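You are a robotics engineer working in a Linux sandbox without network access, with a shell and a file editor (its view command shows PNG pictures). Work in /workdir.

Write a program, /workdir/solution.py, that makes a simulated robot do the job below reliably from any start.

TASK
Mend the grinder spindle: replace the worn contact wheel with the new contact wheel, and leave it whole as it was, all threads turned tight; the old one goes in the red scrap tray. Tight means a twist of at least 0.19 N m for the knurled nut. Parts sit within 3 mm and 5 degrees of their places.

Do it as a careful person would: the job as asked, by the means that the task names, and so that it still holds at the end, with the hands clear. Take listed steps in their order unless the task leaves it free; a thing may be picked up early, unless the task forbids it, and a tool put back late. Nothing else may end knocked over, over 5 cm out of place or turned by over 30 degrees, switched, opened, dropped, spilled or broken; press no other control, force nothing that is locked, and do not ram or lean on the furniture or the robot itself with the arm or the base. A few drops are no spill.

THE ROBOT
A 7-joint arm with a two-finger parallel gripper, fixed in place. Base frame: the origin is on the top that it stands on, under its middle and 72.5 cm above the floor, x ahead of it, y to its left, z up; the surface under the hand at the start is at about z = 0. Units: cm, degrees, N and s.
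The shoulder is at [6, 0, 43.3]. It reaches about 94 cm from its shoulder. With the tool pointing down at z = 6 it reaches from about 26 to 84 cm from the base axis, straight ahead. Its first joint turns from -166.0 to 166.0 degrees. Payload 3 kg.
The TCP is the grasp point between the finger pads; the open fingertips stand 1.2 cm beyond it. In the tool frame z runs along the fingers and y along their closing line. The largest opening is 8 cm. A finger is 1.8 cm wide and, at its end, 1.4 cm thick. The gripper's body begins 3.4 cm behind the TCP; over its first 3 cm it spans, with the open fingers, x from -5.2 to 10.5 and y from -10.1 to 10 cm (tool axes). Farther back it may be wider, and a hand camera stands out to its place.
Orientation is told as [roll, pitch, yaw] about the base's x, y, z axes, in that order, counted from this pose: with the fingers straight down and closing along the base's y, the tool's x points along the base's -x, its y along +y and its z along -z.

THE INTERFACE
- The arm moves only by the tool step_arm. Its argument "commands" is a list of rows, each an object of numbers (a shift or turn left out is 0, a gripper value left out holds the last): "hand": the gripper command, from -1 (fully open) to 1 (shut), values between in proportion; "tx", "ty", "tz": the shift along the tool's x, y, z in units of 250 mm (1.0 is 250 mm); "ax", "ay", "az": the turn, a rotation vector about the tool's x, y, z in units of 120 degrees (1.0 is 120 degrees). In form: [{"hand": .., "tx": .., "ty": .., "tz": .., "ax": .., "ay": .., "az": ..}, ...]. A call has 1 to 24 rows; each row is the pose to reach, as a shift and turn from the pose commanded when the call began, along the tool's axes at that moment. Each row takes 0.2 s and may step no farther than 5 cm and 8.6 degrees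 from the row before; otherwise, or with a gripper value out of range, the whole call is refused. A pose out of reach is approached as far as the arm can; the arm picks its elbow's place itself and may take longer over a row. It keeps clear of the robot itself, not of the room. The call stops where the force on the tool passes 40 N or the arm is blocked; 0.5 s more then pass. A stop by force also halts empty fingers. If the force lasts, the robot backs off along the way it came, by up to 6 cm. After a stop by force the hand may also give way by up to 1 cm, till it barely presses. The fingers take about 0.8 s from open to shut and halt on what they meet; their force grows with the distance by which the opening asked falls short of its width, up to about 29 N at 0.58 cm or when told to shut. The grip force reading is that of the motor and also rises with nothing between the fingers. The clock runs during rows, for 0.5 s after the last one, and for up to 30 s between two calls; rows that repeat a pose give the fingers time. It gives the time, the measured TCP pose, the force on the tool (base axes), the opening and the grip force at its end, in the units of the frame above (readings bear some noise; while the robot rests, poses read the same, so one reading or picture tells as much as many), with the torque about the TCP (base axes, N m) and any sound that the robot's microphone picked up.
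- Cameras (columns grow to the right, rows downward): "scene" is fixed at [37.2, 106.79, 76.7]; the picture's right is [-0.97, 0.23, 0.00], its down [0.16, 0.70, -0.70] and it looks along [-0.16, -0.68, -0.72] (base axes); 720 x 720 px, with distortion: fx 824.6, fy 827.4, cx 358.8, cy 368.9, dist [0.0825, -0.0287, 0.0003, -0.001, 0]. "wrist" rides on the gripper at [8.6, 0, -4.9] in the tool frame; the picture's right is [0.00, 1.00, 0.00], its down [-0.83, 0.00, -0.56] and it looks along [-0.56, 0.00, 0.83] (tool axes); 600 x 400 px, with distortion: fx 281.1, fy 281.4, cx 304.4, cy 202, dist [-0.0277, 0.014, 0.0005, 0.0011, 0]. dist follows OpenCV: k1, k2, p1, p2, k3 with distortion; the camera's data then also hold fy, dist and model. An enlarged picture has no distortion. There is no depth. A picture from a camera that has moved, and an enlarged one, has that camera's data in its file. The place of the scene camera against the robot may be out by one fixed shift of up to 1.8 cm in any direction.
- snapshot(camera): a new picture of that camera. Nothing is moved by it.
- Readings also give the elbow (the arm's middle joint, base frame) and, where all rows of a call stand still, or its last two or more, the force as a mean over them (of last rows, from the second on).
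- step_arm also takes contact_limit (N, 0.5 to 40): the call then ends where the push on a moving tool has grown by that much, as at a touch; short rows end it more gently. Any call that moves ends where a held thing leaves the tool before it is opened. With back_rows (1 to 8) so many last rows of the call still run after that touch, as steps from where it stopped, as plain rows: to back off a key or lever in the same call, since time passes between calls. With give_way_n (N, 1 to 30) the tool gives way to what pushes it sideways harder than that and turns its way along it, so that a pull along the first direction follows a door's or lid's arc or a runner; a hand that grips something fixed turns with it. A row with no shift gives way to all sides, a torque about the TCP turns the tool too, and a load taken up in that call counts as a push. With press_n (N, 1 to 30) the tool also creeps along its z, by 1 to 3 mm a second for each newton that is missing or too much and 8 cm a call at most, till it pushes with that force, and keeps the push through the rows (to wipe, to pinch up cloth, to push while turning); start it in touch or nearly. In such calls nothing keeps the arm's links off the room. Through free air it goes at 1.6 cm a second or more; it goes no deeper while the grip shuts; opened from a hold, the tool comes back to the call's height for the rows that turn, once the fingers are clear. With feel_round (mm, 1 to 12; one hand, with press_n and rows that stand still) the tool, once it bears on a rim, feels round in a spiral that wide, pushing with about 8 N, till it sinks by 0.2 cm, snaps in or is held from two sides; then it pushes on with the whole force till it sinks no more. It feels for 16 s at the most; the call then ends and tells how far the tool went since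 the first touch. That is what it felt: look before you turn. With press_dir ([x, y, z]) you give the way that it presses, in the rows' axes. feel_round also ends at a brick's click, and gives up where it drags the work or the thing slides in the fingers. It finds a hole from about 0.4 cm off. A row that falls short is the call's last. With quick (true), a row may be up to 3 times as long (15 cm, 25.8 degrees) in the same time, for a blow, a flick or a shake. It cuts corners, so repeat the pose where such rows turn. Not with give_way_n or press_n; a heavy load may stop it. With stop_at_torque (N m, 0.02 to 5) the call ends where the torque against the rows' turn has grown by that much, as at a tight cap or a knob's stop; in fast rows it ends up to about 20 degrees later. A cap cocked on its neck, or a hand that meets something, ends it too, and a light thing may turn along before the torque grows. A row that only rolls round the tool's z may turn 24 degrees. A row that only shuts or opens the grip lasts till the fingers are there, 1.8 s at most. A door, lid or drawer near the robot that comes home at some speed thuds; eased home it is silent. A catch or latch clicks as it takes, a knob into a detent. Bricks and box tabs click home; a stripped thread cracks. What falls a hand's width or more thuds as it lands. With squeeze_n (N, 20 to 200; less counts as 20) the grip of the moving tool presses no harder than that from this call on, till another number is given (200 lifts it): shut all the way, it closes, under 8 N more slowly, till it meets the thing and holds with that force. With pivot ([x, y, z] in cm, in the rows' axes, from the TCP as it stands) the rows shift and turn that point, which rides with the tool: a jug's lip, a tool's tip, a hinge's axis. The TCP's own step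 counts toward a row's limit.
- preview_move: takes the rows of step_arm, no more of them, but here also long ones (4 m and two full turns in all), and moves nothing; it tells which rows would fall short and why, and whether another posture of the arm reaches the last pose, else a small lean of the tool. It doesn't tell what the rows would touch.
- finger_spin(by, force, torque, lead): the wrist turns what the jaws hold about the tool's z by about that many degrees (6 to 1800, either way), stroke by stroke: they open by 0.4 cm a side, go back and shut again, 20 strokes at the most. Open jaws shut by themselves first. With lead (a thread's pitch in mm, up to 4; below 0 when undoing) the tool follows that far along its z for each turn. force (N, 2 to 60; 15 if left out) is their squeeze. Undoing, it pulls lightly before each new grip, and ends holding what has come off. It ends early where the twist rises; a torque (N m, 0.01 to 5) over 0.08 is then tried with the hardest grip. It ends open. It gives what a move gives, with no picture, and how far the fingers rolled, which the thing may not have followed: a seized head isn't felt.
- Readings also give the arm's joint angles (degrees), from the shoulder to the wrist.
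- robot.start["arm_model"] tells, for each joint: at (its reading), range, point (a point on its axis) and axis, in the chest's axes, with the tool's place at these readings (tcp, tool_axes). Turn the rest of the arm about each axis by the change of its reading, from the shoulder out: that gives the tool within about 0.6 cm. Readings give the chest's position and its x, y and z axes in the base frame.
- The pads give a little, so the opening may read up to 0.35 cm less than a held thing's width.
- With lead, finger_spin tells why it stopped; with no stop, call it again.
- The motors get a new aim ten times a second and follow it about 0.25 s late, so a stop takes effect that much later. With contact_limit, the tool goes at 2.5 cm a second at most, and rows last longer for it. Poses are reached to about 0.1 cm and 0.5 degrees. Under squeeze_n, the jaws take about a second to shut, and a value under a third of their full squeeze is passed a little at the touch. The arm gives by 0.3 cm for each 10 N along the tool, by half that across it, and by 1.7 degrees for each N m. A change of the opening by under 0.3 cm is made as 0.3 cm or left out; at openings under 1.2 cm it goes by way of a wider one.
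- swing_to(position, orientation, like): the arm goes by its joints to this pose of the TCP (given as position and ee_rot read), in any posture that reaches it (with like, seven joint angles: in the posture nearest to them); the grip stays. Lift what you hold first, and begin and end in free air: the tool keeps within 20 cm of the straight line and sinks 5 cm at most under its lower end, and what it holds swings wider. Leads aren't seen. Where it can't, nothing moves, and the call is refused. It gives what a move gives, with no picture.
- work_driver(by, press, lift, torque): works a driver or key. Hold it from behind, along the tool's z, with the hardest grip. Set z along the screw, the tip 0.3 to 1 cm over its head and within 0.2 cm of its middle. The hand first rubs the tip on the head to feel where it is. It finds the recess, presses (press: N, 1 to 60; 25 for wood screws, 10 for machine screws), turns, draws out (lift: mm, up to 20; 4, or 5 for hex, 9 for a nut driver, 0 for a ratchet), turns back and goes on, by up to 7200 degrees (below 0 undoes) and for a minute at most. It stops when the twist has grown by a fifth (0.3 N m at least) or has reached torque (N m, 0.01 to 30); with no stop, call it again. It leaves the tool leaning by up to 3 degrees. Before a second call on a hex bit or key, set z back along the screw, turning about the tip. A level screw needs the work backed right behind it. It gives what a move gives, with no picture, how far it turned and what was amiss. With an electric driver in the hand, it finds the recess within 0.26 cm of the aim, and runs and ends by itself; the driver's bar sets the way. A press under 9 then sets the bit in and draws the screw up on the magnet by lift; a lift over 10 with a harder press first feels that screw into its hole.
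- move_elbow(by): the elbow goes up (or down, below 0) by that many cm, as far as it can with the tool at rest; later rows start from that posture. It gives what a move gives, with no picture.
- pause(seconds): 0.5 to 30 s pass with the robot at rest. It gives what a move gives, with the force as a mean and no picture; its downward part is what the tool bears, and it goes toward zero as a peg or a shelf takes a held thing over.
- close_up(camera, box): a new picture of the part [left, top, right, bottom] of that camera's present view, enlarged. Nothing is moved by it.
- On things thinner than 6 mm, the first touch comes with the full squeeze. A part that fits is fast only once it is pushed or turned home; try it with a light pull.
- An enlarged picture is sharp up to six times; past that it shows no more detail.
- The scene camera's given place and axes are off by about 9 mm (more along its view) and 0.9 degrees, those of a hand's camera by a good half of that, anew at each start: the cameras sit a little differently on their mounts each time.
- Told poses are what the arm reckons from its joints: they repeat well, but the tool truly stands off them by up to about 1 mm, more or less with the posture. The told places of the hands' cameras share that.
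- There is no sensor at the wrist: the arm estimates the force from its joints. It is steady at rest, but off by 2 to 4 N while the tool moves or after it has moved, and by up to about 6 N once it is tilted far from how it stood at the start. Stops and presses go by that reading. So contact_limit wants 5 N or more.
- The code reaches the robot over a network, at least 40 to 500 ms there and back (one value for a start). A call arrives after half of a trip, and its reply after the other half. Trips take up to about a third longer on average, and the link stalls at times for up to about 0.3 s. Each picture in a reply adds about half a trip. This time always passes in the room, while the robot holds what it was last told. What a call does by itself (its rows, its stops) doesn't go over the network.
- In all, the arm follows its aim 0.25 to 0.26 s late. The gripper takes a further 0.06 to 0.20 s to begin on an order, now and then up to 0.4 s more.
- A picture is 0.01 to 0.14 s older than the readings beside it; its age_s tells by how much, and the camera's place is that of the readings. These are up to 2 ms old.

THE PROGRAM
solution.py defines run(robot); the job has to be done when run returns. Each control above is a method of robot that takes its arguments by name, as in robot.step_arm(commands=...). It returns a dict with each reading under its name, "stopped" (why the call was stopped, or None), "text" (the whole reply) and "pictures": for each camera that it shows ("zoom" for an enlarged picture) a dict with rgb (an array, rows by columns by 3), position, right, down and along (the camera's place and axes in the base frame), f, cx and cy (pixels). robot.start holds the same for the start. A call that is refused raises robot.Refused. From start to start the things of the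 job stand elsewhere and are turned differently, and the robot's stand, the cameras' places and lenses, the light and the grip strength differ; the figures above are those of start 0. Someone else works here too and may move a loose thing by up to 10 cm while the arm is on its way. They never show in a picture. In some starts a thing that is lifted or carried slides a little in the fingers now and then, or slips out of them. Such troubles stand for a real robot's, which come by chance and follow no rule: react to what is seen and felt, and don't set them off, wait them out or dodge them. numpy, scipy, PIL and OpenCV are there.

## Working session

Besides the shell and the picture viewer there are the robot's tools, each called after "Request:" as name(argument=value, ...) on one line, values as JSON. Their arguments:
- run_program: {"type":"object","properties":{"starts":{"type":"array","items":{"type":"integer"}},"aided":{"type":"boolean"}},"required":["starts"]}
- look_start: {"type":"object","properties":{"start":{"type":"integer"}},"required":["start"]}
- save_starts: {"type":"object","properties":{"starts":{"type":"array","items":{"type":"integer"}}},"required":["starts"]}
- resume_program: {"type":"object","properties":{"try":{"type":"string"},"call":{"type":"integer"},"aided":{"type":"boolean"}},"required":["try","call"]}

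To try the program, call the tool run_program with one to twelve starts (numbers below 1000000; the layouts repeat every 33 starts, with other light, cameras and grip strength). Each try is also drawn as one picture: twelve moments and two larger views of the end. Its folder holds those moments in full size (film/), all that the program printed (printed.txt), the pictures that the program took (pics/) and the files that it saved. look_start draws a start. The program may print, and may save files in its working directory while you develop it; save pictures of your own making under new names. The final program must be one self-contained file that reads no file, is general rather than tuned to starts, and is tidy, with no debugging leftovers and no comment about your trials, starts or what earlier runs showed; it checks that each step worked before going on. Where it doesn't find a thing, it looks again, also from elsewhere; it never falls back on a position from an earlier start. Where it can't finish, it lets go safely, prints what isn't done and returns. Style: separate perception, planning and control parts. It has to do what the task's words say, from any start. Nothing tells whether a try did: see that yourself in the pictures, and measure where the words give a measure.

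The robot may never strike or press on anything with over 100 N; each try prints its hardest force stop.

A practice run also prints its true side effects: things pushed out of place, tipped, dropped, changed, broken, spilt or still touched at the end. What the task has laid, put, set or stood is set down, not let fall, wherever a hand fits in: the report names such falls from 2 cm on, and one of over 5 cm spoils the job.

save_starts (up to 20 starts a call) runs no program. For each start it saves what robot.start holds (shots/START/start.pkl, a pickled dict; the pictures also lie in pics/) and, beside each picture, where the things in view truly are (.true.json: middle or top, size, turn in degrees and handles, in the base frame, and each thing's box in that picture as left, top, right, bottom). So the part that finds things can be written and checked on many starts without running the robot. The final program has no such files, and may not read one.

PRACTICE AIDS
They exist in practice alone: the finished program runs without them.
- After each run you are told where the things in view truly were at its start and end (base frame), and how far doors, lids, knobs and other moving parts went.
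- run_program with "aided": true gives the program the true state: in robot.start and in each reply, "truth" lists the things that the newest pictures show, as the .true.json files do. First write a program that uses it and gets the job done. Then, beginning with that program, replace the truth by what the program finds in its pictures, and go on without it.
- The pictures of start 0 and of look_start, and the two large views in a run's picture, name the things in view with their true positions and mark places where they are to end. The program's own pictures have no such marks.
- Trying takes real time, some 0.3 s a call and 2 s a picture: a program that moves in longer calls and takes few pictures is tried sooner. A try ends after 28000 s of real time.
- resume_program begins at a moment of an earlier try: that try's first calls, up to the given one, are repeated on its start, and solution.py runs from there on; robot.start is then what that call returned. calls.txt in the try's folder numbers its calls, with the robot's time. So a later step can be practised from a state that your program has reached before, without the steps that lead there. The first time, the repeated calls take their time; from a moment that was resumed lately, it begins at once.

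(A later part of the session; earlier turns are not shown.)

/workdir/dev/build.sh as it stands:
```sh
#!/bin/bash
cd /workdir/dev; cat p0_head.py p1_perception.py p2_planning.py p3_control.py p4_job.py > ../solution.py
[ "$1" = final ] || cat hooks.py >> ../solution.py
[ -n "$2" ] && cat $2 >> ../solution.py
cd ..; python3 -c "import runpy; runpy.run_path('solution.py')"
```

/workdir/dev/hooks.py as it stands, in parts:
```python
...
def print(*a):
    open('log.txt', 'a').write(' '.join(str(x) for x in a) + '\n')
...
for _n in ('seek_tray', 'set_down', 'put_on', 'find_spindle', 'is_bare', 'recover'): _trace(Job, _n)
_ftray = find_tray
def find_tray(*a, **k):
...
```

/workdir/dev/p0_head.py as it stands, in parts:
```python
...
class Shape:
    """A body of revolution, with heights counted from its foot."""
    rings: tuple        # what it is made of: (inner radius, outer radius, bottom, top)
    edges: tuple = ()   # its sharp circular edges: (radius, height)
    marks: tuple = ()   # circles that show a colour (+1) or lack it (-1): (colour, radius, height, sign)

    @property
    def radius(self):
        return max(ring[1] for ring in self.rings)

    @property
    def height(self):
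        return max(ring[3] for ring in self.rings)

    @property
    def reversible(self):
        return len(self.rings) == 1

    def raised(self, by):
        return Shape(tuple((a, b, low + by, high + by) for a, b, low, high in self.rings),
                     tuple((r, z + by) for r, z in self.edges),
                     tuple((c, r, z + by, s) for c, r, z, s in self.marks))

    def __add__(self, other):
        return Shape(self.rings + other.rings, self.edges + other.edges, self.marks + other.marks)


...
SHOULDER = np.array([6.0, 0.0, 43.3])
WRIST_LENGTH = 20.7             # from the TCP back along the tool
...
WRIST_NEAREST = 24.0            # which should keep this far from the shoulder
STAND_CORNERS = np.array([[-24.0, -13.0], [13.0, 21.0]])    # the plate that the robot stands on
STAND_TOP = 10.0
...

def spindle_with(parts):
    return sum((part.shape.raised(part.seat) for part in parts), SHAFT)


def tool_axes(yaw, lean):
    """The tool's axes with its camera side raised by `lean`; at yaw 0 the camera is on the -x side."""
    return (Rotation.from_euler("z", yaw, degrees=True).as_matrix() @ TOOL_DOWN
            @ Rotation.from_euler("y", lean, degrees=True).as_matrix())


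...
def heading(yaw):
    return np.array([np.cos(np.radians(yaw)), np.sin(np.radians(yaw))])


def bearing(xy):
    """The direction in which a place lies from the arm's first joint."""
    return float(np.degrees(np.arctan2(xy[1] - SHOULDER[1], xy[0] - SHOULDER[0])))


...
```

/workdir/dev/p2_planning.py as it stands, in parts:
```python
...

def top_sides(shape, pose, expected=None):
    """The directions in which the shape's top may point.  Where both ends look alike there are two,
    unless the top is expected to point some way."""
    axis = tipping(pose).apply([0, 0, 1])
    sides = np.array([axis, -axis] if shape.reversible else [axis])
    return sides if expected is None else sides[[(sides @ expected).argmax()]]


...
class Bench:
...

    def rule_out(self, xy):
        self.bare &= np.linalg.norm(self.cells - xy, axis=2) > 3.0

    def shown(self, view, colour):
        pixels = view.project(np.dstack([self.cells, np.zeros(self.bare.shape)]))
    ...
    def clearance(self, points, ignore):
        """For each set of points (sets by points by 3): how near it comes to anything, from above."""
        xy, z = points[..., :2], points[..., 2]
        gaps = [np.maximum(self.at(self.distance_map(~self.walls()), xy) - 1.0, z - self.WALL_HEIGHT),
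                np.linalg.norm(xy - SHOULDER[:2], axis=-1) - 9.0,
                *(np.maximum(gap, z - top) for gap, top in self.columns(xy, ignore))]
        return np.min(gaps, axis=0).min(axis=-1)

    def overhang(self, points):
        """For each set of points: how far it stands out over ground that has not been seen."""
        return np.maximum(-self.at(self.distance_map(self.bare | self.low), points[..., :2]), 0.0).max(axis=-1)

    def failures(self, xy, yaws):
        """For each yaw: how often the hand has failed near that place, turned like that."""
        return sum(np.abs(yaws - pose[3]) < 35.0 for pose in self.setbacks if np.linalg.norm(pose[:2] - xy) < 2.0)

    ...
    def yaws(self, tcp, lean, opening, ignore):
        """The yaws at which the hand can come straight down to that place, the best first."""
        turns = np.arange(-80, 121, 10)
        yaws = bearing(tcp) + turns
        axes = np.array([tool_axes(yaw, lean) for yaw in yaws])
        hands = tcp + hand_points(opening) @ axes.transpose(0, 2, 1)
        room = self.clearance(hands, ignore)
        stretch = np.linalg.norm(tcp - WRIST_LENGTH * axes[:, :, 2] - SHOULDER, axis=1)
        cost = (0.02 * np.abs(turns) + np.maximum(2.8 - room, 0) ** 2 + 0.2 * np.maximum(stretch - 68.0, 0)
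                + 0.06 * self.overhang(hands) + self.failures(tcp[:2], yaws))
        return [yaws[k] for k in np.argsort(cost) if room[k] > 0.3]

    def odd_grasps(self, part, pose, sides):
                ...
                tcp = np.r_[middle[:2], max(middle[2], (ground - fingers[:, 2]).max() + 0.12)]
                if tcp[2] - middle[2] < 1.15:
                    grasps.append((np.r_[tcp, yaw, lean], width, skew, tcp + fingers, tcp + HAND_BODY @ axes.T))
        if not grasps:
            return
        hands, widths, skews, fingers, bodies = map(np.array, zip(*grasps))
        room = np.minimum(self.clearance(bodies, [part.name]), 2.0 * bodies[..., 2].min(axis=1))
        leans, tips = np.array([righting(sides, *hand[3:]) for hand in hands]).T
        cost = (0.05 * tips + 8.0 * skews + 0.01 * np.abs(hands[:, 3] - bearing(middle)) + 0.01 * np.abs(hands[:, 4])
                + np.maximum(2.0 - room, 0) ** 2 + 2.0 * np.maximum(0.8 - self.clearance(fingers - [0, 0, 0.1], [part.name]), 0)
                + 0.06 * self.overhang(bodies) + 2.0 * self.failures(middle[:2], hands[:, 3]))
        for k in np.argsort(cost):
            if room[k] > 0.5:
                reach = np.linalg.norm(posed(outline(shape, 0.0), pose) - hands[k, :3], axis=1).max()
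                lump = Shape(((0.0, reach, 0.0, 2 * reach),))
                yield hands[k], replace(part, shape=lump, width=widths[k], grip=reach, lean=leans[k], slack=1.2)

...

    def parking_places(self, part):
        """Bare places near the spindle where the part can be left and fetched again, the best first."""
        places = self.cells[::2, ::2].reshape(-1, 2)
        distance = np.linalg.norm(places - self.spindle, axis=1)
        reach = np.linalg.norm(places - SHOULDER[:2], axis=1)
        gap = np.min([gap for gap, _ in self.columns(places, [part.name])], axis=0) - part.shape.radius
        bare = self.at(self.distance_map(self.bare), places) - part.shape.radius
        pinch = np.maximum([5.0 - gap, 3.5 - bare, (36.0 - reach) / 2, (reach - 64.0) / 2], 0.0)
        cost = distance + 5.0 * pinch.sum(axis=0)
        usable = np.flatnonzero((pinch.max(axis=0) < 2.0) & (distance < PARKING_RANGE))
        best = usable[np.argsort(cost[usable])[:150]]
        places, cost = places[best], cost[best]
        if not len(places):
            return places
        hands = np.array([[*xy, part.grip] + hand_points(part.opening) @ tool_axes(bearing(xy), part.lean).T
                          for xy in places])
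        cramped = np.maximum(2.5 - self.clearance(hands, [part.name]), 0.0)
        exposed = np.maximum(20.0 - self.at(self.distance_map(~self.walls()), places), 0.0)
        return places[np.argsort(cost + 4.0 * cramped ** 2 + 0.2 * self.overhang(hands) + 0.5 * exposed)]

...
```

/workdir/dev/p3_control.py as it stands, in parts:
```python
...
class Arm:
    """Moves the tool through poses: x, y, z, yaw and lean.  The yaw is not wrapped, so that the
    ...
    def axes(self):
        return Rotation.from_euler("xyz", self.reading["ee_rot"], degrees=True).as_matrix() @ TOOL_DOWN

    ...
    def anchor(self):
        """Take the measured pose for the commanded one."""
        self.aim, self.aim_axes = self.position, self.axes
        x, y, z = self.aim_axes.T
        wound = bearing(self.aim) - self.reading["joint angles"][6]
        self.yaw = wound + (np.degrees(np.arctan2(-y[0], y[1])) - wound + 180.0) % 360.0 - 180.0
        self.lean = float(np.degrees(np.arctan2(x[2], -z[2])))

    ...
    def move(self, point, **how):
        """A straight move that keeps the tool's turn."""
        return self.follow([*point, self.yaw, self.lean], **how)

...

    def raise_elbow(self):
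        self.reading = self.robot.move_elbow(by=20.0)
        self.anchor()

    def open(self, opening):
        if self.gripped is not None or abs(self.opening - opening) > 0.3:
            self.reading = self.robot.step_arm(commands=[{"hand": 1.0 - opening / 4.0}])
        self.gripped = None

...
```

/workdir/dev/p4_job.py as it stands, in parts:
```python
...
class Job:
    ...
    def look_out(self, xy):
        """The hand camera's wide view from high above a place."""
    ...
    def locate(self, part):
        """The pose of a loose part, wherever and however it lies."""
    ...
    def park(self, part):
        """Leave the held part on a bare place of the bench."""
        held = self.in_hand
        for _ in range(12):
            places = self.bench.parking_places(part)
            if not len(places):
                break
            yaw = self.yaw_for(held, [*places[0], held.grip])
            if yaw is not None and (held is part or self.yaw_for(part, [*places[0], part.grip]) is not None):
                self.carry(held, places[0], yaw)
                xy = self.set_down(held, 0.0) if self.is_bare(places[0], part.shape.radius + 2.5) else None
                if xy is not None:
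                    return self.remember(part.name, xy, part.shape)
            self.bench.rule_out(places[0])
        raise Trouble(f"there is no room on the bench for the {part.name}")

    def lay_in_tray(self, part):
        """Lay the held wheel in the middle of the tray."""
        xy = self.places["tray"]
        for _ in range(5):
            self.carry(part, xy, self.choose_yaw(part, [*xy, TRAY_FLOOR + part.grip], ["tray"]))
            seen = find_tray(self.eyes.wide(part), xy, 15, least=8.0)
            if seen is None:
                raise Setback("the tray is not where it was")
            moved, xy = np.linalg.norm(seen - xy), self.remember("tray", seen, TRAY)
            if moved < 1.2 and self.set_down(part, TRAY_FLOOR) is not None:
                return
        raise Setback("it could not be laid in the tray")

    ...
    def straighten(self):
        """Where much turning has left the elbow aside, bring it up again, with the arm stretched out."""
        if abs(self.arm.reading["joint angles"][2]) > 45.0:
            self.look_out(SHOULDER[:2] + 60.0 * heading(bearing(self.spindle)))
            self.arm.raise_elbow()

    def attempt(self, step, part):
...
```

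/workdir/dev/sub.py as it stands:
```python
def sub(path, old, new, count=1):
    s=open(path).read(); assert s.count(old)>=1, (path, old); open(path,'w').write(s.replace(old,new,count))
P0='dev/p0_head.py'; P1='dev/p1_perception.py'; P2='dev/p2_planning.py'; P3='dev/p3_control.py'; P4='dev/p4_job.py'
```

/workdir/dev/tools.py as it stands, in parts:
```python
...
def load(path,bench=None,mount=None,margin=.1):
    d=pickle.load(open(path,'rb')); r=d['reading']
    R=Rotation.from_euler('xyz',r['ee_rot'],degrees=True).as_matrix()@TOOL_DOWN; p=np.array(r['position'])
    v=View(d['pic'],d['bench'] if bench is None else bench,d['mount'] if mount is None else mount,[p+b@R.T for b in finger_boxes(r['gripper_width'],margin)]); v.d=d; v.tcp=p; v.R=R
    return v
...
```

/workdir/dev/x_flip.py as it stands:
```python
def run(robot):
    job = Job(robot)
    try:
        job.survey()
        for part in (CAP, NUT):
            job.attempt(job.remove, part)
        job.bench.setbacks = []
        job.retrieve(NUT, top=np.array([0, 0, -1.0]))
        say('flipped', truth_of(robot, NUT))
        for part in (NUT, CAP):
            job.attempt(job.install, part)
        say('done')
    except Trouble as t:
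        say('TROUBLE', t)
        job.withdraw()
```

```bash
cd /workdir && cat > /tmp/e3.py <<'EOF'
exec(open('dev/sub.py').read())
sub(P2, '''def top_sides(''', '''def strain(tcp, axes):
    """For each set of tool axes: how ill it suits the arm, by stretching it or by pointing back at it."""
    stretch = np.linalg.norm(tcp - WRIST_LENGTH * axes[:, :, 2] - SHOULDER, axis=1)
    inward = -axes[:, :2, 2] @ heading(bearing(tcp))
    return 0.2 * np.maximum(stretch - 68.0, 0) + 12.0 * np.maximum(inward - 0.2, 0)


def top_sides(''')
sub(P2, '''        stretch = np.linalg.norm(tcp - WRIST_LENGTH * axes[:, :, 2] - SHOULDER, axis=1)
        cost = (0.02 * np.abs(turns) + np.maximum(2.8 - room, 0) ** 2 + 0.2 * np.maximum(stretch - 68.0, 0)
''', '''        cost = (0.02 * np.abs(turns) + np.maximum(2.8 - room, 0) ** 2 + strain(tcp, axes)
''')
sub(P2, '''        cost = (0.05 * tips + 8.0 * skews + 0.01 * np.abs(hands[:, 3] - bearing(middle)) + 0.01 * np.abs(hands[:, 4])
                + np.maximum(2.0 - room, 0) ** 2 + 2.0 * np.maximum(0.8 - self.clearance(fingers - [0, 0, 0.1], [part.name]), 0)
                + 0.06 * self.overhang(bodies) + 2.0 * self.failures(middle[:2], hands[:, 3]))
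''', '''        finger_room = self.clearance(fingers - [0, 0, 0.1], [part.name])
        cost = (0.05 * tips + 8.0 * skews + 0.01 * np.abs(hands[:, 3] - bearing(middle)) + 0.01 * np.abs(hands[:, 4])
                + np.maximum(2.0 - room, 0) ** 2 + 2.0 * np.maximum(0.8 - finger_room, 0)
                + strain(middle, np.array([tool_axes(*hand[3:]) for hand in hands]))
                + 0.06 * self.overhang(bodies) + 2.0 * self.failures(middle[:2], hands[:, 3]))
''')
sub(P3, '''    def raise_elbow(self):
        self.reading = self.robot.move_elbow(by=20.0)
        self.anchor()
''', '''    def untwist(self):
        """From high above the bench, go by the joints into the arm's plain posture."""
        point, yaw = [*map(float, self.aim[:2]), SWING_HEIGHT], bearing(self.aim)
        self.move(point)
        with suppress(self.robot.Refused):
            self.reading = self.robot.swing_to(position=point, orientation=[0.0, 30.0, yaw], like=[yaw, *PLAIN_POSTURE])
        self.anchor()
''')
sub(P3, '''    @property
    def pose(self):''', '''    @property
    def twisted(self):
        joints = self.reading["joint angles"]
        return abs(joints[2]) > 45.0 or abs(joints[4]) > 90.0

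    @property
    def pose(self):''')
sub(P0, "STAND_CORNERS =", "PLAIN_POSTURE = (15.0, 0.0, 100.0, 0.0, 95.0, 0.0)          # of the joints after the first\nSTAND_CORNERS =")
sub(P0, "\n\n\ndef spindle_with", "\nSWING_HEIGHT = 40.0             # of the TCP: it still does when the arm moves by its joints\n\n\ndef spindle_with")
sub(P4, '''        """Where much turning has left the elbow aside, bring it up again, with the arm stretched out."""
        if abs(self.arm.reading["joint angles"][2]) > 45.0:
            self.look_out(SHOULDER[:2] + 60.0 * heading(bearing(self.spindle)))
            self.arm.raise_elbow()
''', '''        """Undo what much turning has done to the arm's posture."""
        if self.arm.twisted:
            self.look_out(SHOULDER[:2] + 60.0 * heading(bearing(self.spindle)))
            self.arm.untwist()
''')
sub(P4, '''        for _ in range(5):
            pose = self.locate(part)
''', '''        for _ in range(5):
            self.straighten()
            pose = self.locate(part)
''')
sub('dev/hooks.py', "_ftray = find_tray", '''_unt = Arm.untwist
def _new_unt(self):
    j = self.reading['joint angles']; _unt(self); print('untwist', j, '->', self.reading['joint angles'])
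Arm.untwist = _new_unt
_ftray = find_tray''')
EOF
python3 /tmp/e3.py; dev/build.sh dev x_flip.py
```

```text
(no output)
```

Request:
run_program(starts=[2,20,14,9], aided=true)

```text
start 2: the program ran to its end; ended at 392 s after 111 calls; force stops 0; side effects: none; picture: runs/043_start2/film.png
truly, at the start (base frame, cm): new contact wheel middle [31.1, -6.3, 2.0], turned 107.0 degrees; clamp flange middle [39.7, -23.9, 8.0], turned 135.0 degrees; spacer sleeve middle [39.7, -23.9, 9.3], turned 135.0 degrees; knurled nut middle [39.7, -23.9, 10.9], turned 135.0 degrees; thread cap middle [39.7, -23.9, 13.1], turned 135.0 degrees; worn contact wheel middle [39.7, -23.9, 5.4], turned 135.0 degrees; red scrap tray top [58.8, -47.2, 0.4], turned 135.0 degrees; leaflet middle [13.0, -41.4, 13.3], turned 122.0 degrees
truly, at the end (base frame, cm): new contact wheel middle [31.1, -6.3, 2.0], turned 107.0 degrees; clamp flange middle [39.7, -23.9, 8.0], turned 135.0 degrees; spacer sleeve middle [39.7, -23.9, 9.3], turned 135.0 degrees; knurled nut middle [49.8, -7.9, 0.8], turned -15.0 degrees; thread cap middle [53.7, -17.9, 1.0], turned 150.0 degrees; worn contact wheel middle [39.7, -23.9, 5.4], turned 135.0 degrees; red scrap tray top [58.8, -47.2, 0.4], turned 135.0 degrees
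TROUBLE the arm did not get there (out of reach)

start 20: the program ran to its end; ended at 367 s after 107 calls; force stops 0; side effects: none; picture: runs/043_start20/film.png
truly, at the start (base frame, cm): new contact wheel middle [28.2, 11.4, 2.0], turned -180.0 degrees; clamp flange middle [45.0, 16.2, 8.0], turned 180.0 degrees; spacer sleeve middle [45.0, 16.2, 9.3], turned 180.0 degrees; knurled nut middle [45.0, 16.2, 10.9], turned 180.0 degrees; thread cap middle [45.0, 16.2, 13.1], turned 180.0 degrees; worn contact wheel middle [45.0, 16.2, 5.4], turned 180.0 degrees; red scrap tray top [75.0, 13.2, 0.4], turned 180.0 degrees; leaflet middle [40.0, -16.4, 13.3], turned -173.0 degrees; red scrap tray middle [75.0, 13.2, 1.5], turned 180.0 degrees
truly, at the end (base frame, cm): new contact wheel middle [28.2, 11.4, 2.0], turned -180.0 degrees; clamp flange middle [45.0, 16.2, 8.0], turned 180.0 degrees; spacer sleeve middle [45.0, 16.2, 9.3], turned 180.0 degrees; knurled nut middle [38.9, 34.1, 0.8], turned -150.0 degrees; thread cap middle [47.0, 32.1, 1.0], turned -165.0 degrees; worn contact wheel middle [45.0, 16.2, 5.4], turned 180.0 degrees; red scrap tray top [75.0, 13.2, 0.4], turned 180.0 degrees
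TROUBLE the arm did not get there (out of reach)

start 14: the program ran to its end; ended at 310 s after 100 calls; force stops 0; side effects: none; picture: runs/043_start14/film.png
truly, at the start (base frame, cm): new contact wheel middle [22.0, 13.3, 2.0], turned -163.0 degrees; clamp flange middle [41.6, 22.1, 8.0], turned -135.0 degrees; spacer sleeve middle [41.6, 22.1, 9.3], turned -135.0 degrees; knurled nut middle [41.6, 22.1, 10.9], turned -135.0 degrees; thread cap middle [41.6, 22.1, 13.1], turned -135.0 degrees; worn contact wheel middle [41.6, 22.1, 5.4], turned -135.0 degrees; red scrap tray top [64.9, 41.2, 0.4], turned -135.0 degrees
truly, at the end (base frame, cm): new contact wheel middle [22.0, 13.3, 2.0], turned -163.0 degrees; clamp flange middle [41.6, 22.1, 8.0], turned -135.0 degrees; spacer sleeve middle [41.6, 22.1, 9.3], turned -135.0 degrees; knurled nut middle [31.5, 38.2, 0.8], turned 71.0 degrees; thread cap middle [41.7, 38.0, 1.0], turned -120.0 degrees; worn contact wheel middle [41.6, 22.1, 5.4], turned -135.0 degrees; red scrap tray top [64.9, 41.2, 0.4], turned -135.0 degrees; red scrap tray middle [64.9, 41.2, 1.5], turned -135.0 degrees
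TROUBLE the arm did not get there (out of reach)

start 9: the program ran to its end; ended at 324 s after 101 calls; force stops 0; side effects: none; picture: runs/043_start9/film.png
truly, at the start (base frame, cm): new contact wheel middle [27.6, 7.6, 2.0], turned -158.0 degrees; clamp flange middle [45.0, 16.2, 8.0], turned 180.0 degrees; spacer sleeve middle [45.0, 16.2, 9.3], turned 180.0 degrees; knurled nut middle [45.0, 16.2, 10.9], turned 180.0 degrees; thread cap middle [45.0, 16.2, 13.1], turned 180.0 degrees; worn contact wheel middle [45.0, 16.2, 5.4], turned 180.0 degrees; red scrap tray top [75.0, 13.2, 0.4], turned 180.0 degrees
truly, at the end (base frame, cm): new contact wheel middle [27.6, 7.6, 2.0], turned -158.0 degrees; clamp flange middle [45.0, 16.2, 8.0], turned 180.0 degrees; spacer sleeve middle [45.0, 16.2, 9.3], turned 180.0 degrees; knurled nut middle [39.0, 34.3, 0.8], turned -149.0 degrees; thread cap middle [47.1, 32.3, 1.0], turned -164.0 degrees; worn contact wheel middle [45.0, 16.2, 5.4], turned 180.0 degrees; red scrap tray top [75.0, 13.2, 0.4], turned 180.0 degrees
TROUBLE the arm did not get there (out of reach)
```

```bash
cd /workdir && for s in 2 20 14 9; do echo == $s; sed -n '/locate(/,$p' runs/043_start$s/log.txt | cut -c1-260 | head -20; done; python3 - <<'EOF'
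import pickle,glob
for run in ('043_start2','043_start20','043_start14','043_start9'):
    print(run)
    for f in sorted(glob.glob(f'/workdir/runs/{run}/v*.pkl'))[-2:]:
        d=pickle.load(open(f,'rb')); r=d['reading']; print(f[-8:], r['position'], r['ee_rot'], r['joint angles'], r['elbow'])
EOF
```

```text
== 2
 376.5 locate(knurled nut) -> [49.71 -7.77 -0.12 -0.   -0.  ] @[49.72 -7.79 17.75] w7.99 q0.81 v19 TRUE [49.8, -7.9] z0.0 tilt 0
   odd 0 [ 49.71  -7.76   1.68 -35.07 -30.  ] turn -25 width 4.2 reach 2.8 lean 40.0
   [step_arm 387.1 [49.79, -7.72, 10.17] F[-0.7, -0.7, -1.0] w5.41 roll None  ['out of reach, approached as far as the arm can: row 5 (row 5: joint 6 at its end (1 is at the shoulder); short by 0.6 cm and 0.0 degrees)']]
 387.1 grasp_loose(knurled nut,[49.71 -7.76 -1.09]) !! the arm did not get there (out of reach)
== 20
 348.6 locate(knurled nut) -> [39.02 34.11 -0.03  0.   -0.  ] @[38.96 34.18 17.77] w7.96 q0.86 v19 TRUE [38.9, 34.1] z0.0 tilt 0
   odd 0 [ 39.02  34.11   1.68  25.93 -30.  ] turn -20 width 4.2 reach 2.7 lean 40.0
   [step_arm 362.7 [39.09, 34.11, 9.19] F[-1.6, 0.5, -4.4] w5.36 roll None  ['out of reach, approached as far as the arm can: row 6 (row 6: joint 6 at its end (1 is at the shoulder); short by 1.4 cm and 0.0 degrees)']]
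 362.7 grasp_loose(knurled nut,[39.02 34.11 -1.03]) !! the arm did not get there (out of reach)
== 14
 295.3 locate(knurled nut) -> [31.58 38.03  1.48 -3.14 -0.05] @[31.58 38.04 17.82] w7.99 q0.86 v19 TRUE [31.5, 38.2] z0.0 tilt 0
   odd 0 [ 31.58  38.02   1.68  41.07 -30.  ] turn -15 width 4.2 reach 2.8 lean 45.0
   [step_arm 306.6 [31.55, 38.08, 12.8] F[-2.6, -1.1, -1.0] w5.4 roll None  ['out of reach, approached as far as the arm can: row 4 (row 4: joint 6 at its end (1 is at the shoulder); short by 1.5 cm and 0.0 degrees)']]
 306.6 grasp_loose(knurled nut,[31.58 38.02 -1.09]) !! the arm did not get there (out of reach)
== 9
 312.5 locate(knurled nut) -> [38.97 34.31  1.54 -3.15  0.  ] @[39.   34.37 17.79] w7.99 q0.85 v19 TRUE [39.0, 34.3] z0.0 tilt 0
   odd 0 [ 38.97  34.31   1.68  61.14 -30.  ] turn 15 width 4.2 reach 2.7 lean 45.0
   [step_arm 319.9 [38.97, 34.29, 11.12] F[-0.1, 0.4, 0.4] w5.4 roll None  ['out of reach, approached as far as the arm can: row 5 (row 5: joint 6 at its end (1 is at the shoulder); short by 1.6 cm and 0.0 degrees)']]
 319.9 grasp_loose(knurled nut,[38.97 34.31 -1.05]) !! the arm did not get there (out of reach)
043_start2
v018.pkl [49.73, -7.84, 17.74] [0.1, 0.3, 10.0] [-33.6, 14.7, 20.7, 147.1, -15.1, 20.1, -9.3] [20.49, -6.1, 71.88]
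v019.pkl [49.72, -7.79, 17.75] [-0.1, 0.1, 110.0] [-52.2, 17.7, 36.9, 146.4, -29.6, 21.8, -98.8] [19.69, -9.49, 71.39]
043_start20
v018.pkl [38.97, 34.14, 17.8] [0.0, -0.3, 66.2] [11.0, 20.0, 31.1, 141.0, -25.8, 23.6, -1.8] [22.28, 7.52, 70.6]
v019.pkl [38.96, 34.18, 17.77] [0.0, 0.0, 165.9] [-8.7, 27.4, 49.0, 138.9, -44.4, 29.9, -88.6] [26.09, 3.2, 68.89]
043_start14
v018.pkl [31.56, 38.12, 17.77] [0.0, 0.0, 75.8] [9.7, 21.2, 41.0, 143.0, -34.6, 24.6, 5.1] [22.11, 8.2, 70.52]
v019.pkl [31.58, 38.04, 17.82] [-0.2, 0.0, 176.0] [-7.4, 30.1, 56.5, 141.2, -52.1, 31.9, -83.4] [26.51, 4.3, 68.39]
043_start9
v018.pkl [38.98, 34.37, 17.78] [0.0, 0.1, 66.2] [9.6, 20.7, 32.7, 140.4, -27.5, 24.6, -0.4] [22.69, 7.3, 70.4]
v019.pkl [39.0, 34.37, 17.79] [0.1, 0.0, 166.1] [-8.6, 27.7, 49.2, 138.6, -44.5, 30.2, -88.7] [26.2, 3.3, 68.77]
```

```bash
cd /workdir && cat > /tmp/e4.py <<'EOF'
exec(open('dev/sub.py').read())
sub(P2, "by stretching it or by pointing back at it.", "by stretching it or bending its wrist back.")
sub(P2, "inward = -axes[:, :2, 2] @ heading(bearing(tcp))", "outward = axes[:, :2, 2] @ heading(bearing(tcp))")
sub(P2, "np.maximum(inward - 0.2, 0)", "np.maximum(outward - 0.15, 0)")
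EOF
python3 /tmp/e4.py; dev/build.sh dev x_flip.py
```

```text
(no output)
```

Request:
run_program(starts=[2,20,14,7], aided=true)

```text
start 2: the program ran to its end; ended at 1383 s after 454 calls; force stops 0; side effects: none; picture: runs/044_start2/film.png
truly, at the start (base frame, cm): new contact wheel middle [31.1, -6.3, 2.0], turned 107.0 degrees; clamp flange middle [39.7, -23.9, 8.0], turned 135.0 degrees; spacer sleeve middle [39.7, -23.9, 9.3], turned 135.0 degrees; knurled nut middle [39.7, -23.9, 10.9], turned 135.0 degrees; thread cap middle [39.7, -23.9, 13.1], turned 135.0 degrees; worn contact wheel middle [39.7, -23.9, 5.4], turned 135.0 degrees; red scrap tray top [58.8, -47.2, 0.4], turned 135.0 degrees; leaflet middle [13.0, -41.4, 13.3], turned 122.0 degrees
truly, at the end (base frame, cm): new contact wheel middle [31.1, -6.3, 2.0], turned 107.0 degrees; clamp flange middle [39.7, -23.9, 8.0], turned 135.0 degrees; spacer sleeve middle [39.8, -23.9, 9.3], turned 112.0 degrees; knurled nut middle [39.7, -23.9, 10.9], turned -131.0 degrees; thread cap middle [39.7, -23.9, 13.1], turned 135.0 degrees; worn contact wheel middle [39.7, -23.9, 5.4], turned 135.0 degrees; red scrap tray top [58.8, -47.2, 0.4], turned 135.0 degrees; leaflet middle [13.0, -41.4, 13.3], turned 122.0 degrees; red scrap tray middle [58.8, -47.2, 1.5], turned 135.0 degrees
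flipped {'name': 'knurled nut', 'centre': [50.0, -7.7, 0.8], 'size': [4.2, 4.2, 1.6], 'yaw': 107.0, 'tilt': 180, 'foot_top_z': [0.0, 1.6]}
done

start 20: the program ran to its end; ended at 1423 s after 442 calls; force stops 0; side effects: none; picture: runs/044_start20/film.png
truly, at the start (base frame, cm): new contact wheel middle [28.2, 11.4, 2.0], turned -180.0 degrees; clamp flange middle [45.0, 16.2, 8.0], turned 180.0 degrees; spacer sleeve middle [45.0, 16.2, 9.3], turned 180.0 degrees; knurled nut middle [45.0, 16.2, 10.9], turned 180.0 degrees; thread cap middle [45.0, 16.2, 13.1], turned 180.0 degrees; worn contact wheel middle [45.0, 16.2, 5.4], turned 180.0 degrees; red scrap tray top [75.0, 13.2, 0.4], turned 180.0 degrees; leaflet middle [40.0, -16.4, 13.3], turned -173.0 degrees; red scrap tray middle [75.0, 13.2, 1.5], turned 180.0 degrees
truly, at the end (base frame, cm): new contact wheel middle [28.2, 11.4, 2.0], turned -180.0 degrees; clamp flange middle [45.0, 16.2, 8.0], turned 179.0 degrees; spacer sleeve middle [45.0, 16.2, 9.3], turned 163.0 degrees; knurled nut middle [45.0, 16.2, 10.9], turned -53.0 degrees; thread cap middle [45.0, 16.2, 13.1], turned -180.0 degrees; worn contact wheel middle [45.0, 16.2, 5.4], turned 180.0 degrees; red scrap tray top [75.0, 13.2, 0.4], turned 180.0 degrees; leaflet middle [40.0, -16.4, 13.3], turned -173.0 degrees; red scrap tray middle [75.0, 13.2, 1.5], turned 180.0 degrees
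flipped {'name': 'knurled nut', 'centre': [39.1, 34.1, 0.8], 'size': [4.2, 4.2, 1.6], 'yaw': -88.0, 'tilt': 180, 'foot_top_z': [0.0, 1.6]}
done

start 14: the program ran to its end; ended at 2163 s after 1172 calls; force stops 0; side effects: none; picture: runs/044_start14/film.png
truly, at the start (base frame, cm): new contact wheel middle [22.0, 13.3, 2.0], turned -163.0 degrees; clamp flange middle [41.6, 22.1, 8.0], turned -135.0 degrees; spacer sleeve middle [41.6, 22.1, 9.3], turned -135.0 degrees; knurled nut middle [41.6, 22.1, 10.9], turned -135.0 degrees; thread cap middle [41.6, 22.1, 13.1], turned -135.0 degrees; worn contact wheel middle [41.6, 22.1, 5.4], turned -135.0 degrees; red scrap tray top [64.9, 41.2, 0.4], turned -135.0 degrees
truly, at the end (base frame, cm): new contact wheel middle [22.0, 13.3, 2.0], turned -163.0 degrees; clamp flange middle [41.6, 22.1, 8.0], turned -136.0 degrees; spacer sleeve middle [41.5, 22.1, 9.3], turned -157.0 degrees; knurled nut middle [31.4, 37.9, 0.8], turned -126.0 degrees; thread cap middle [41.6, 38.1, 1.0], turned -120.0 degrees; worn contact wheel middle [41.6, 22.1, 5.4], turned -135.0 degrees; red scrap tray top [64.9, 41.2, 0.4], turned -135.0 degrees; red scrap tray middle [64.9, 41.2, 1.5], turned -135.0 degrees
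flipped {'name': 'knurled nut', 'centre': [32.5, 39.2, 0.8], 'size': [4.2, 4.2, 1.6], 'yaw': 26.0, 'tilt': 180, 'foot_top_z': [0.0, 1.6]}
TROUBLE the knurled nut could not be handled

start 7: the program ran to its end; ended at 1421 s after 441 calls; force stops 0; side effects: none; picture: runs/044_start7/film.png
truly, at the start (base frame, cm): new contact wheel middle [19.1, -18.5, 2.0], turned 75.0 degrees; clamp flange middle [11.2, -35.0, 8.0], turned 90.0 degrees; spacer sleeve middle [11.2, -35.0, 9.3], turned 90.0 degrees; knurled nut middle [11.2, -35.0, 10.9], turned 90.0 degrees; thread cap middle [11.2, -35.0, 13.1], turned 90.0 degrees; worn contact wheel middle [11.2, -35.0, 5.4], turned 90.0 degrees; red scrap tray top [8.2, -65.0, 0.4], turned 90.0 degrees; red scrap tray middle [8.2, -65.0, 1.5], turned 90.0 degrees; leaflet middle [-19.3, -42.8, 13.3], turned 88.0 degrees
truly, at the end (base frame, cm): new contact wheel middle [19.1, -18.5, 2.0], turned 75.0 degrees; clamp flange middle [11.2, -35.0, 8.0], turned 89.0 degrees; spacer sleeve middle [11.2, -35.0, 9.3], turned 60.0 degrees; knurled nut middle [11.2, -35.0, 10.9], turned 23.0 degrees; thread cap middle [11.2, -35.0, 13.1], turned 89.0 degrees; worn contact wheel middle [11.2, -35.0, 5.4], turned 90.0 degrees; red scrap tray top [8.2, -65.0, 0.4], turned 90.0 degrees; leaflet middle [-19.3, -42.8, 13.3], turned 88.0 degrees; red scrap tray middle [8.2, -65.0, 1.5], turned 90.0 degrees
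flipped {'name': 'knurled nut', 'centre': [29.5, -33.1, 0.8], 'size': [4.2, 4.2, 1.6], 'yaw': 170.0, 'tilt': 180, 'foot_top_z': [0.0, 1.6]}
done
```

```bash
cd /workdir && sed -n '/install_nut/,$p' runs/044_start14/log.txt | grep -v -E "loose \[|is_bare|touch|set_down|look_round" | cut -c1-250 | head -70; grep -h -E "untwist|out of reach" runs/044_start{2,20,7}/log.txt | cut -c1-200
```

```text
--- install_nut at call 167
untwist [-7.8, 36.7, 50.1, 92.1, -21.5, 94.6, 15.9] -> [33.5, 23.1, -2.0, 88.9, 0.4, 97.8, -0.5]
 431.0 measure(knurled nut,[32.52 39.08]) !! it does not stand where it was
knurled nut: it does not stand where it was
 455.2 locate(knurled nut) -> [33.5  31.24  1.51 -3.14  0.  ] @[33.53 31.09 17.85] w7.99 q0.87 v36 TRUE [33.5, 31.3] z0.0 tilt 180
 455.2 recover(knurled nut) -> None @[33.53 31.09 17.85] w7.99 q0.87 v36
untwist [-97.3, -49.0, 111.3, 91.5, 34.4, 100.1, -25.3] -> [33.3, 23.2, -1.8, 88.9, 0.7, 97.9, -0.4]
 477.0 measure(knurled nut,[33.5  31.24]) -> [33.53 31.29] @[33.44 31.21  6.48] w7.99 q0.97 v38 TRUE [33.5, 31.3] z0.0 tilt 180
 484.6 grasp_loose(knurled nut,[33.53 31.29  0.  ]) -> None @[33.56 31.34  1.43] w4.1 q0.97 v38
 492.3 held_pose(knurled nut) -> ([-0.04 -0.   -1.47],-0.05) @[41.55 22.06 15.26] w4.1 q0.95 v39 TRUE [41.5, 22.1] z13.8 tilt 180
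 499.3 put_on(knurled nut) -> None @[41.61 22.11 12.4 ] w4.1 q0.95 v39
 827.1 height_on_spindle(knurled nut) -> 9.97 @[41.52 22.04 17.78] w6.12 q0.96 v40 TRUE [41.5, 22.0] z10.0 tilt 180
   [finger_spin 840.9 [41.54, 21.98, 11.73] F[-0.7, 0.1, -2.3] w4.14 roll -240.0 it has come off its thread and is still held ]
 856.5 held_pose(knurled nut) -> ([ 0.03 -0.03 -1.24],0.08) @[31.53 38.02  4.11] w4.1 q0.90 v42 TRUE [31.5, 38.0] z2.9 tilt 180
 863.8 park(knurled nut) -> [31.54 38.01] @[31.5  37.99 17.79] w6.41 q0.90 v42
 888.0 locate(knurled nut) -> [31.53 37.9   1.51 -3.14 -0.  ] @[31.5  38.01 17.81] w7.99 q0.88 v46 TRUE [31.5, 38.0] z0.0 tilt 180
   odd 0 [ 31.53  37.9    1.68 156.03 -30.  ] turn 100 width 4.2 reach 2.7 lean 45.0
 901.0 grasp_loose(knurled nut,[31.53 37.9  -1.07]) -> None @[31.56 37.83  1.63] w4.1 q0.88 v46
 912.8 held_pose(knurled nut) -> ([ 0.   0.  -1.3],90.00) @[31.5  38.08  5.5 ] w4.1 q0.88 v47 TRUE [30.8, 37.6] z2.3 tilt 105
 921.1 park(knurled nut) -> [31.57 38.09] @[31.47 38.05 17.84] w5.4 q0.88 v47
 940.8 locate(knurled nut) -> [32.43 37.6   1.95  0.92 -1.27] @[31.1  36.6  17.84] w7.99 q0.96 v51 TRUE [31.8, 37.2] z-0.9 tilt 90
   odd 0 [31.7  37.08  1.96 35.27  0.  ] turn -20 width 4.2 reach 2.3 lean 45.0
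 957.9 grasp_loose(knurled nut,[31.7  37.08 -0.33]) -> None @[31.72 37.11  2.05] w4.03 q0.96 v51
 965.4 held_pose(knurled nut) -> ([ 0.   0.  -1.3],90.00) @[31.52 37.98  4.97] w4.03 q0.96 v52 TRUE [31.5, 38.1] z2.2 tilt 45
 973.9 park(knurled nut) -> [31.53 38.01] @[31.54 38.1  17.8 ] w5.44 q0.96 v52
 998.2 locate(knurled nut) -> [32.23 38.56 -0.1   0.    0.  ] @[31.99 38.54 17.89] w7.99 q0.85 v56 TRUE [32.2, 38.7] z0.0 tilt 0
knurled nut: it did not take its thread that way up
untwist [-96.9, -49.7, 110.5, 91.5, 35.0, 100.5, -25.5] -> [33.3, 23.1, -1.8, 89.0, 0.6, 97.8, -0.3]
1032.5 locate(knurled nut) -> [32.24 38.54 -0.12 -0.    0.  ] @[32.21 38.58 17.8 ] w7.99 q0.87 v61 TRUE [32.2, 38.7] z0.0 tilt 0
   odd 0 [32.24 38.54  1.37 20.75  0.  ] turn -35 width 4.2 reach 2.6 lean 0.0
1047.0 grasp_loose(knurled nut,[32.24 38.54 -1.21]) -> None @[32.27 38.52  1.38] w4.18 q0.87 v61
1055.7 held_pose(knurled nut) -> ([ 0.   0.  -1.3],90.00) @[31.52 37.99  5.22] w4.18 q0.87 v62 TRUE [31.5, 38.1] z3.8 tilt 1
1065.4 park(knurled nut) -> [31.52 38.12] @[31.58 37.94 17.77] w5.36 q0.87 v62
1088.0 locate(knurled nut) -> [31.57 37.99  1.45 -3.14 -0.01] @[31.54 38.14 17.82] w7.99 q0.87 v66 TRUE [31.5, 38.1] z0.0 tilt 0
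   odd 0 [31.57 37.99  1.37 91.06  0.  ] turn 35 width 4.2 reach 2.6 lean 0.0
1100.7 grasp_loose(knurled nut,[31.57 37.99 -1.22]) -> None @[31.48 37.98  1.33] w4.14 q0.87 v66
1104.9 held_pose(knurled nut) -> ([ 0.   0.  -1.3],90.00) @[31.55 38.01  5.34] w4.14 q0.87 v67 TRUE [31.5, 38.1] z4.0 tilt 0
1114.0 park(knurled nut) -> [31.53 38.09] @[31.55 37.98 17.81] w5.44 q0.87 v67
untwist [-12.5, 40.2, 56.7, 92.0, -25.4, 95.8, 18.3] -> [33.9, 23.2, -2.5, 88.9, 0.6, 97.9, -0.7]
1143.7 locate(knurled nut) -> [31.52 38.11 -0.11  0.01 -0.  ] @[31.47 38.13 17.78] w7.99 q0.87 v72 TRUE [31.5, 38.2] z0.0 tilt 0
   odd 0 [31.52 38.1   1.37 91.18  0.  ] turn 35 width 4.2 reach 2.6 lean 0.0
1157.5 grasp_loose(knurled nut,[31.52 38.1  -1.2 ]) -> None @[31.53 38.16  1.38] w4.1 q0.87 v72
1161.2 held_pose(knurled nut) -> ([ 0.   0.  -1.3],90.00) @[31.52 38.01  5.25] w4.1 q0.87 v73 TRUE [31.5, 38.1] z3.9 tilt 0
1170.6 park(knurled nut) -> [31.46 38.  ] @[31.55 38.02 17.77] w5.4 q0.87 v73
1192.4 locate(knurled nut) -> [31.5  37.94 -0.11  0.   -0.  ] @[31.48 38.03 17.83] w7.99 q0.88 v77 TRUE [31.4, 38.1] z0.0 tilt 0
   odd 0 [31.5  37.93  1.37 91.09  0.  ] turn 35 width 4.2 reach 2.6 lean 0.0
1204.4 grasp_loose(knurled nut,[31.5  37.93 -1.2 ]) -> None @[31.49 37.93  1.4 ] w4.07 q0.88 v77
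   [SLIP 1205.9 [31.49, 37.92, 4.84] r=18.8 ]
1205.9 park(knurled nut) !! it slipped out of the fingers
1205.9 recover(knurled nut) !! it slipped out of the fingers
knurled nut: it slipped out of the fingers
untwist [-9.4, 37.0, 51.9, 92.8, -22.1, 94.4, 16.4] -> [33.4, 23.4, -1.9, 88.7, 0.4, 98.2, -0.6]
1239.2 locate(knurled nut) -> [31.47 37.94 -0.08  0.01 -0.  ] @[31.49 37.95 17.84] w7.99 q0.88 v82 TRUE [31.4, 38.0] z0.0 tilt 0
   odd 0 [31.47 37.93  1.37 16.12  0.  ] turn -40 width 4.2 reach 2.6 lean 0.0
1256.3 grasp_loose(knurled nut,[31.47 37.93 -1.19]) -> None @[31.48 37.87  1.38] w4.18 q0.88 v82
1262.2 held_pose(knurled nut) -> ([ 0.   0.  -1.3],90.00) @[31.51 37.97  5.23] w4.18 q0.88 v83 TRUE [31.5, 38.1] z3.9 tilt 0
1271.3 park(knurled nut) -> [31.52 37.99] @[31.46 38.02 17.79] w5.36 q0.88 v83
1293.9 locate(knurled nut) -> [31.55 37.97  1.51 -3.14  0.04] @[31.49 37.99 17.8 ] w7.99 q0.87 v87 TRUE [31.5, 38.1] z0.0 tilt 0
   odd 0 [31.55 37.97  1.37 16.06  0.  ] turn -40 width 4.2 reach 2.6 lean 0.0
1308.1 grasp_loose(knurled nut,[31.55 37.97 -1.19]) -> None @[31.52 37.97  1.4 ] w4.1 q0.87 v87
1311.5 held_pose(knurled nut) -> ([ 0.   0.  -1.3],90.00) @[31.54 38.05  5.25] w4.1 q0.87 v88 TRUE [31.5, 38.1] z3.8 tilt 0
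1320.7 park(knurled nut) -> [31.54 38.09] @[31.5  37.95 17.77] w5.4 q0.87 v88
1340.9 locate(knurled nut) -> [31.57 38.03  1.46 -3.13  0.  ] @[31.54 38.12 17.79] w7.99 q0.87 v92 TRUE [31.5, 38.2] z0.0 tilt 0
   odd 0 [31.57 38.04  1.37 16.09  0.  ] turn -40 width 4.2 reach 2.6 lean 0.0
1357.8 grasp_loose(knurled nut,[31.57 38.04 -1.22]) -> None @[31.55 38.02  1.36] w4.1 q0.87 v92
1361.3 held_pose(knurled nut) -> ([ 0.   0.  -1.3],90.00) @[31.52 38.05  5.31] w4.1 q0.87 v93 TRUE [31.5, 38.1] z4.0 tilt 0
1370.4 park(knurled nut) -> [31.51 38.02] @[31.48 37.99 17.79] w5.44 q0.87 v93
1390.0 locate(knurled nut) -> [31.58 37.98 -0.11 -0.    0.  ] @[31.49 38.01 17.75] w7.99 q0.87 v97 TRUE [31.5, 38.1] z0.0 tilt 0
   odd 0 [31.58 37.98  1.37 16.04  0.  ] turn -40 width 4.2 reach 2.6 lean 0.0
1404.5 grasp_loose(knurled nut,[31.58 37.98 -1.2 ]) -> None @[31.55 37.92  1.37] w4.18 q0.87 v97
untwist [103.5, -37.1, -128.0, 92.7, -22.3, 94.7, 17.0] -> [-32.9, 23.2, -2.9, 88.9, 0.9, 97.9, -0.9]
untwist [105.8, -35.6, -131.6, 92.8, -20.2, 93.6, 15.3] -> [-32.5, 23.3, -3.4, 88.7, 1.1, 98.1, -0.8]
untwist [-163.5, -50.2, 109.6, 91.8, 35.9, 100.6, -26.0] -> [-32.9, 23.3, -2.8, 88.8, 1.0, 98.0, -0.6]
untwist [102.5, -38.5, -126.3, 92.2, -23.4, 95.4, 17.8] -> [-32.9, 23.1, -2.9, 89.0, 0.8, 97.7, -0.7]
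untwist [106.4, -34.8, -132.5, 93.2, -19.6, 93.4, 14.5] -> [-33.2, 23.2, -2.5, 88.8, 0.7, 98.0, -0.5]
untwist [-163.7, -50.8, 109.4, 91.3, 36.0, 101.2, -26.5] -> [-33.4, 23.3, -2.4, 88.8, 0.9, 98.0, -0.8]
untwist [-164.1, -51.8, 109.2, 90.4, 36.7, 101.9, -26.7] -> [-32.9, 23.2, -2.8, 88.9, 0.7, 97.9, -0.6]
untwist [155.6, -42.3, -119.5, 92.3, -27.7, 96.6, 20.6] -> [24.4, 23.1, -2.2, 89.0, 0.6, 97.8, -0.5]
untwist [155.2, -42.7, -118.7, 92.4, -28.4, 96.9, 21.6] -> [24.3, 23.4, -2.3, 88.5, 0.6, 98.3, -0.5]
untwist [-15.4, 34.5, 46.9, 93.2, -19.4, 93.1, 14.3] -> [23.6, 23.2, -1.3, 88.9, 0.4, 98.0, -0.2]
untwist [57.4, -37.5, -128.3, 92.1, -22.3, 94.9, 16.6] -> [-80.0, 23.0, -2.0, 89.1, 0.6, 97.7, -0.5]
untwist [55.2, -38.7, -125.2, 92.5, -23.9, 95.2, 18.1] -> [-79.5, 23.2, -2.5, 89.0, 0.9, 97.8, -0.8]
untwist [-117.8, 34.2, 45.1, 92.6, -18.6, 93.4, 13.6] -> [-80.1, 23.2, -1.8, 88.9, 0.6, 98.0, -0.6]
untwist [-42.8, 34.8, -48.0, 93.4, 19.9, 93.2, -15.4] -> [-79.5, 23.3, -2.6, 88.8, 1.0, 98.0, -0.6]
```

```bash
cd /workdir && cat > /tmp/e5.py <<'EOF'
exec(open('dev/sub.py').read())
sub(P2, '''    def rule_out(self, xy):
        self.bare &= np.linalg.norm(self.cells - xy, axis=2) > 3.0

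''', '')
sub(P2, '''    def parking_places(self, part):
        """Bare places near the spindle where the part can be left and fetched again, the best first."""
        places = self.cells[::2, ::2].reshape(-1, 2)
''', '''    def parking_places(self, part, shunned):
        """Bare places near the spindle where the part can be left and fetched again, the best first."""
        places = self.cells[::2, ::2].reshape(-1, 2)
        for xy in shunned:
            places = places[np.linalg.norm(places - xy, axis=1) > 5.0]
''')
sub(P4, '''        held = self.in_hand
        for _ in range(12):
            places = self.bench.parking_places(part)
''', '''        held, shunned = self.in_hand, [pose[:2] for pose in self.bench.setbacks]
        for _ in range(12):
            places = self.bench.parking_places(part, shunned)
''')
sub(P4, "            self.bench.rule_out(places[0])\n", "            shunned.append(places[0])\n")
EOF
python3 /tmp/e5.py; echo "dict(p=dict(cap=0.4,nut=0.4,sleeve=0.4,flange=0.4,wheel=0.4), r=dict(cap=(5.5,9.0), wheel=(3.0,16.0)))" > dev/dropcfg; dev/build.sh dev x_drops.py
```

```text
(no output)
```

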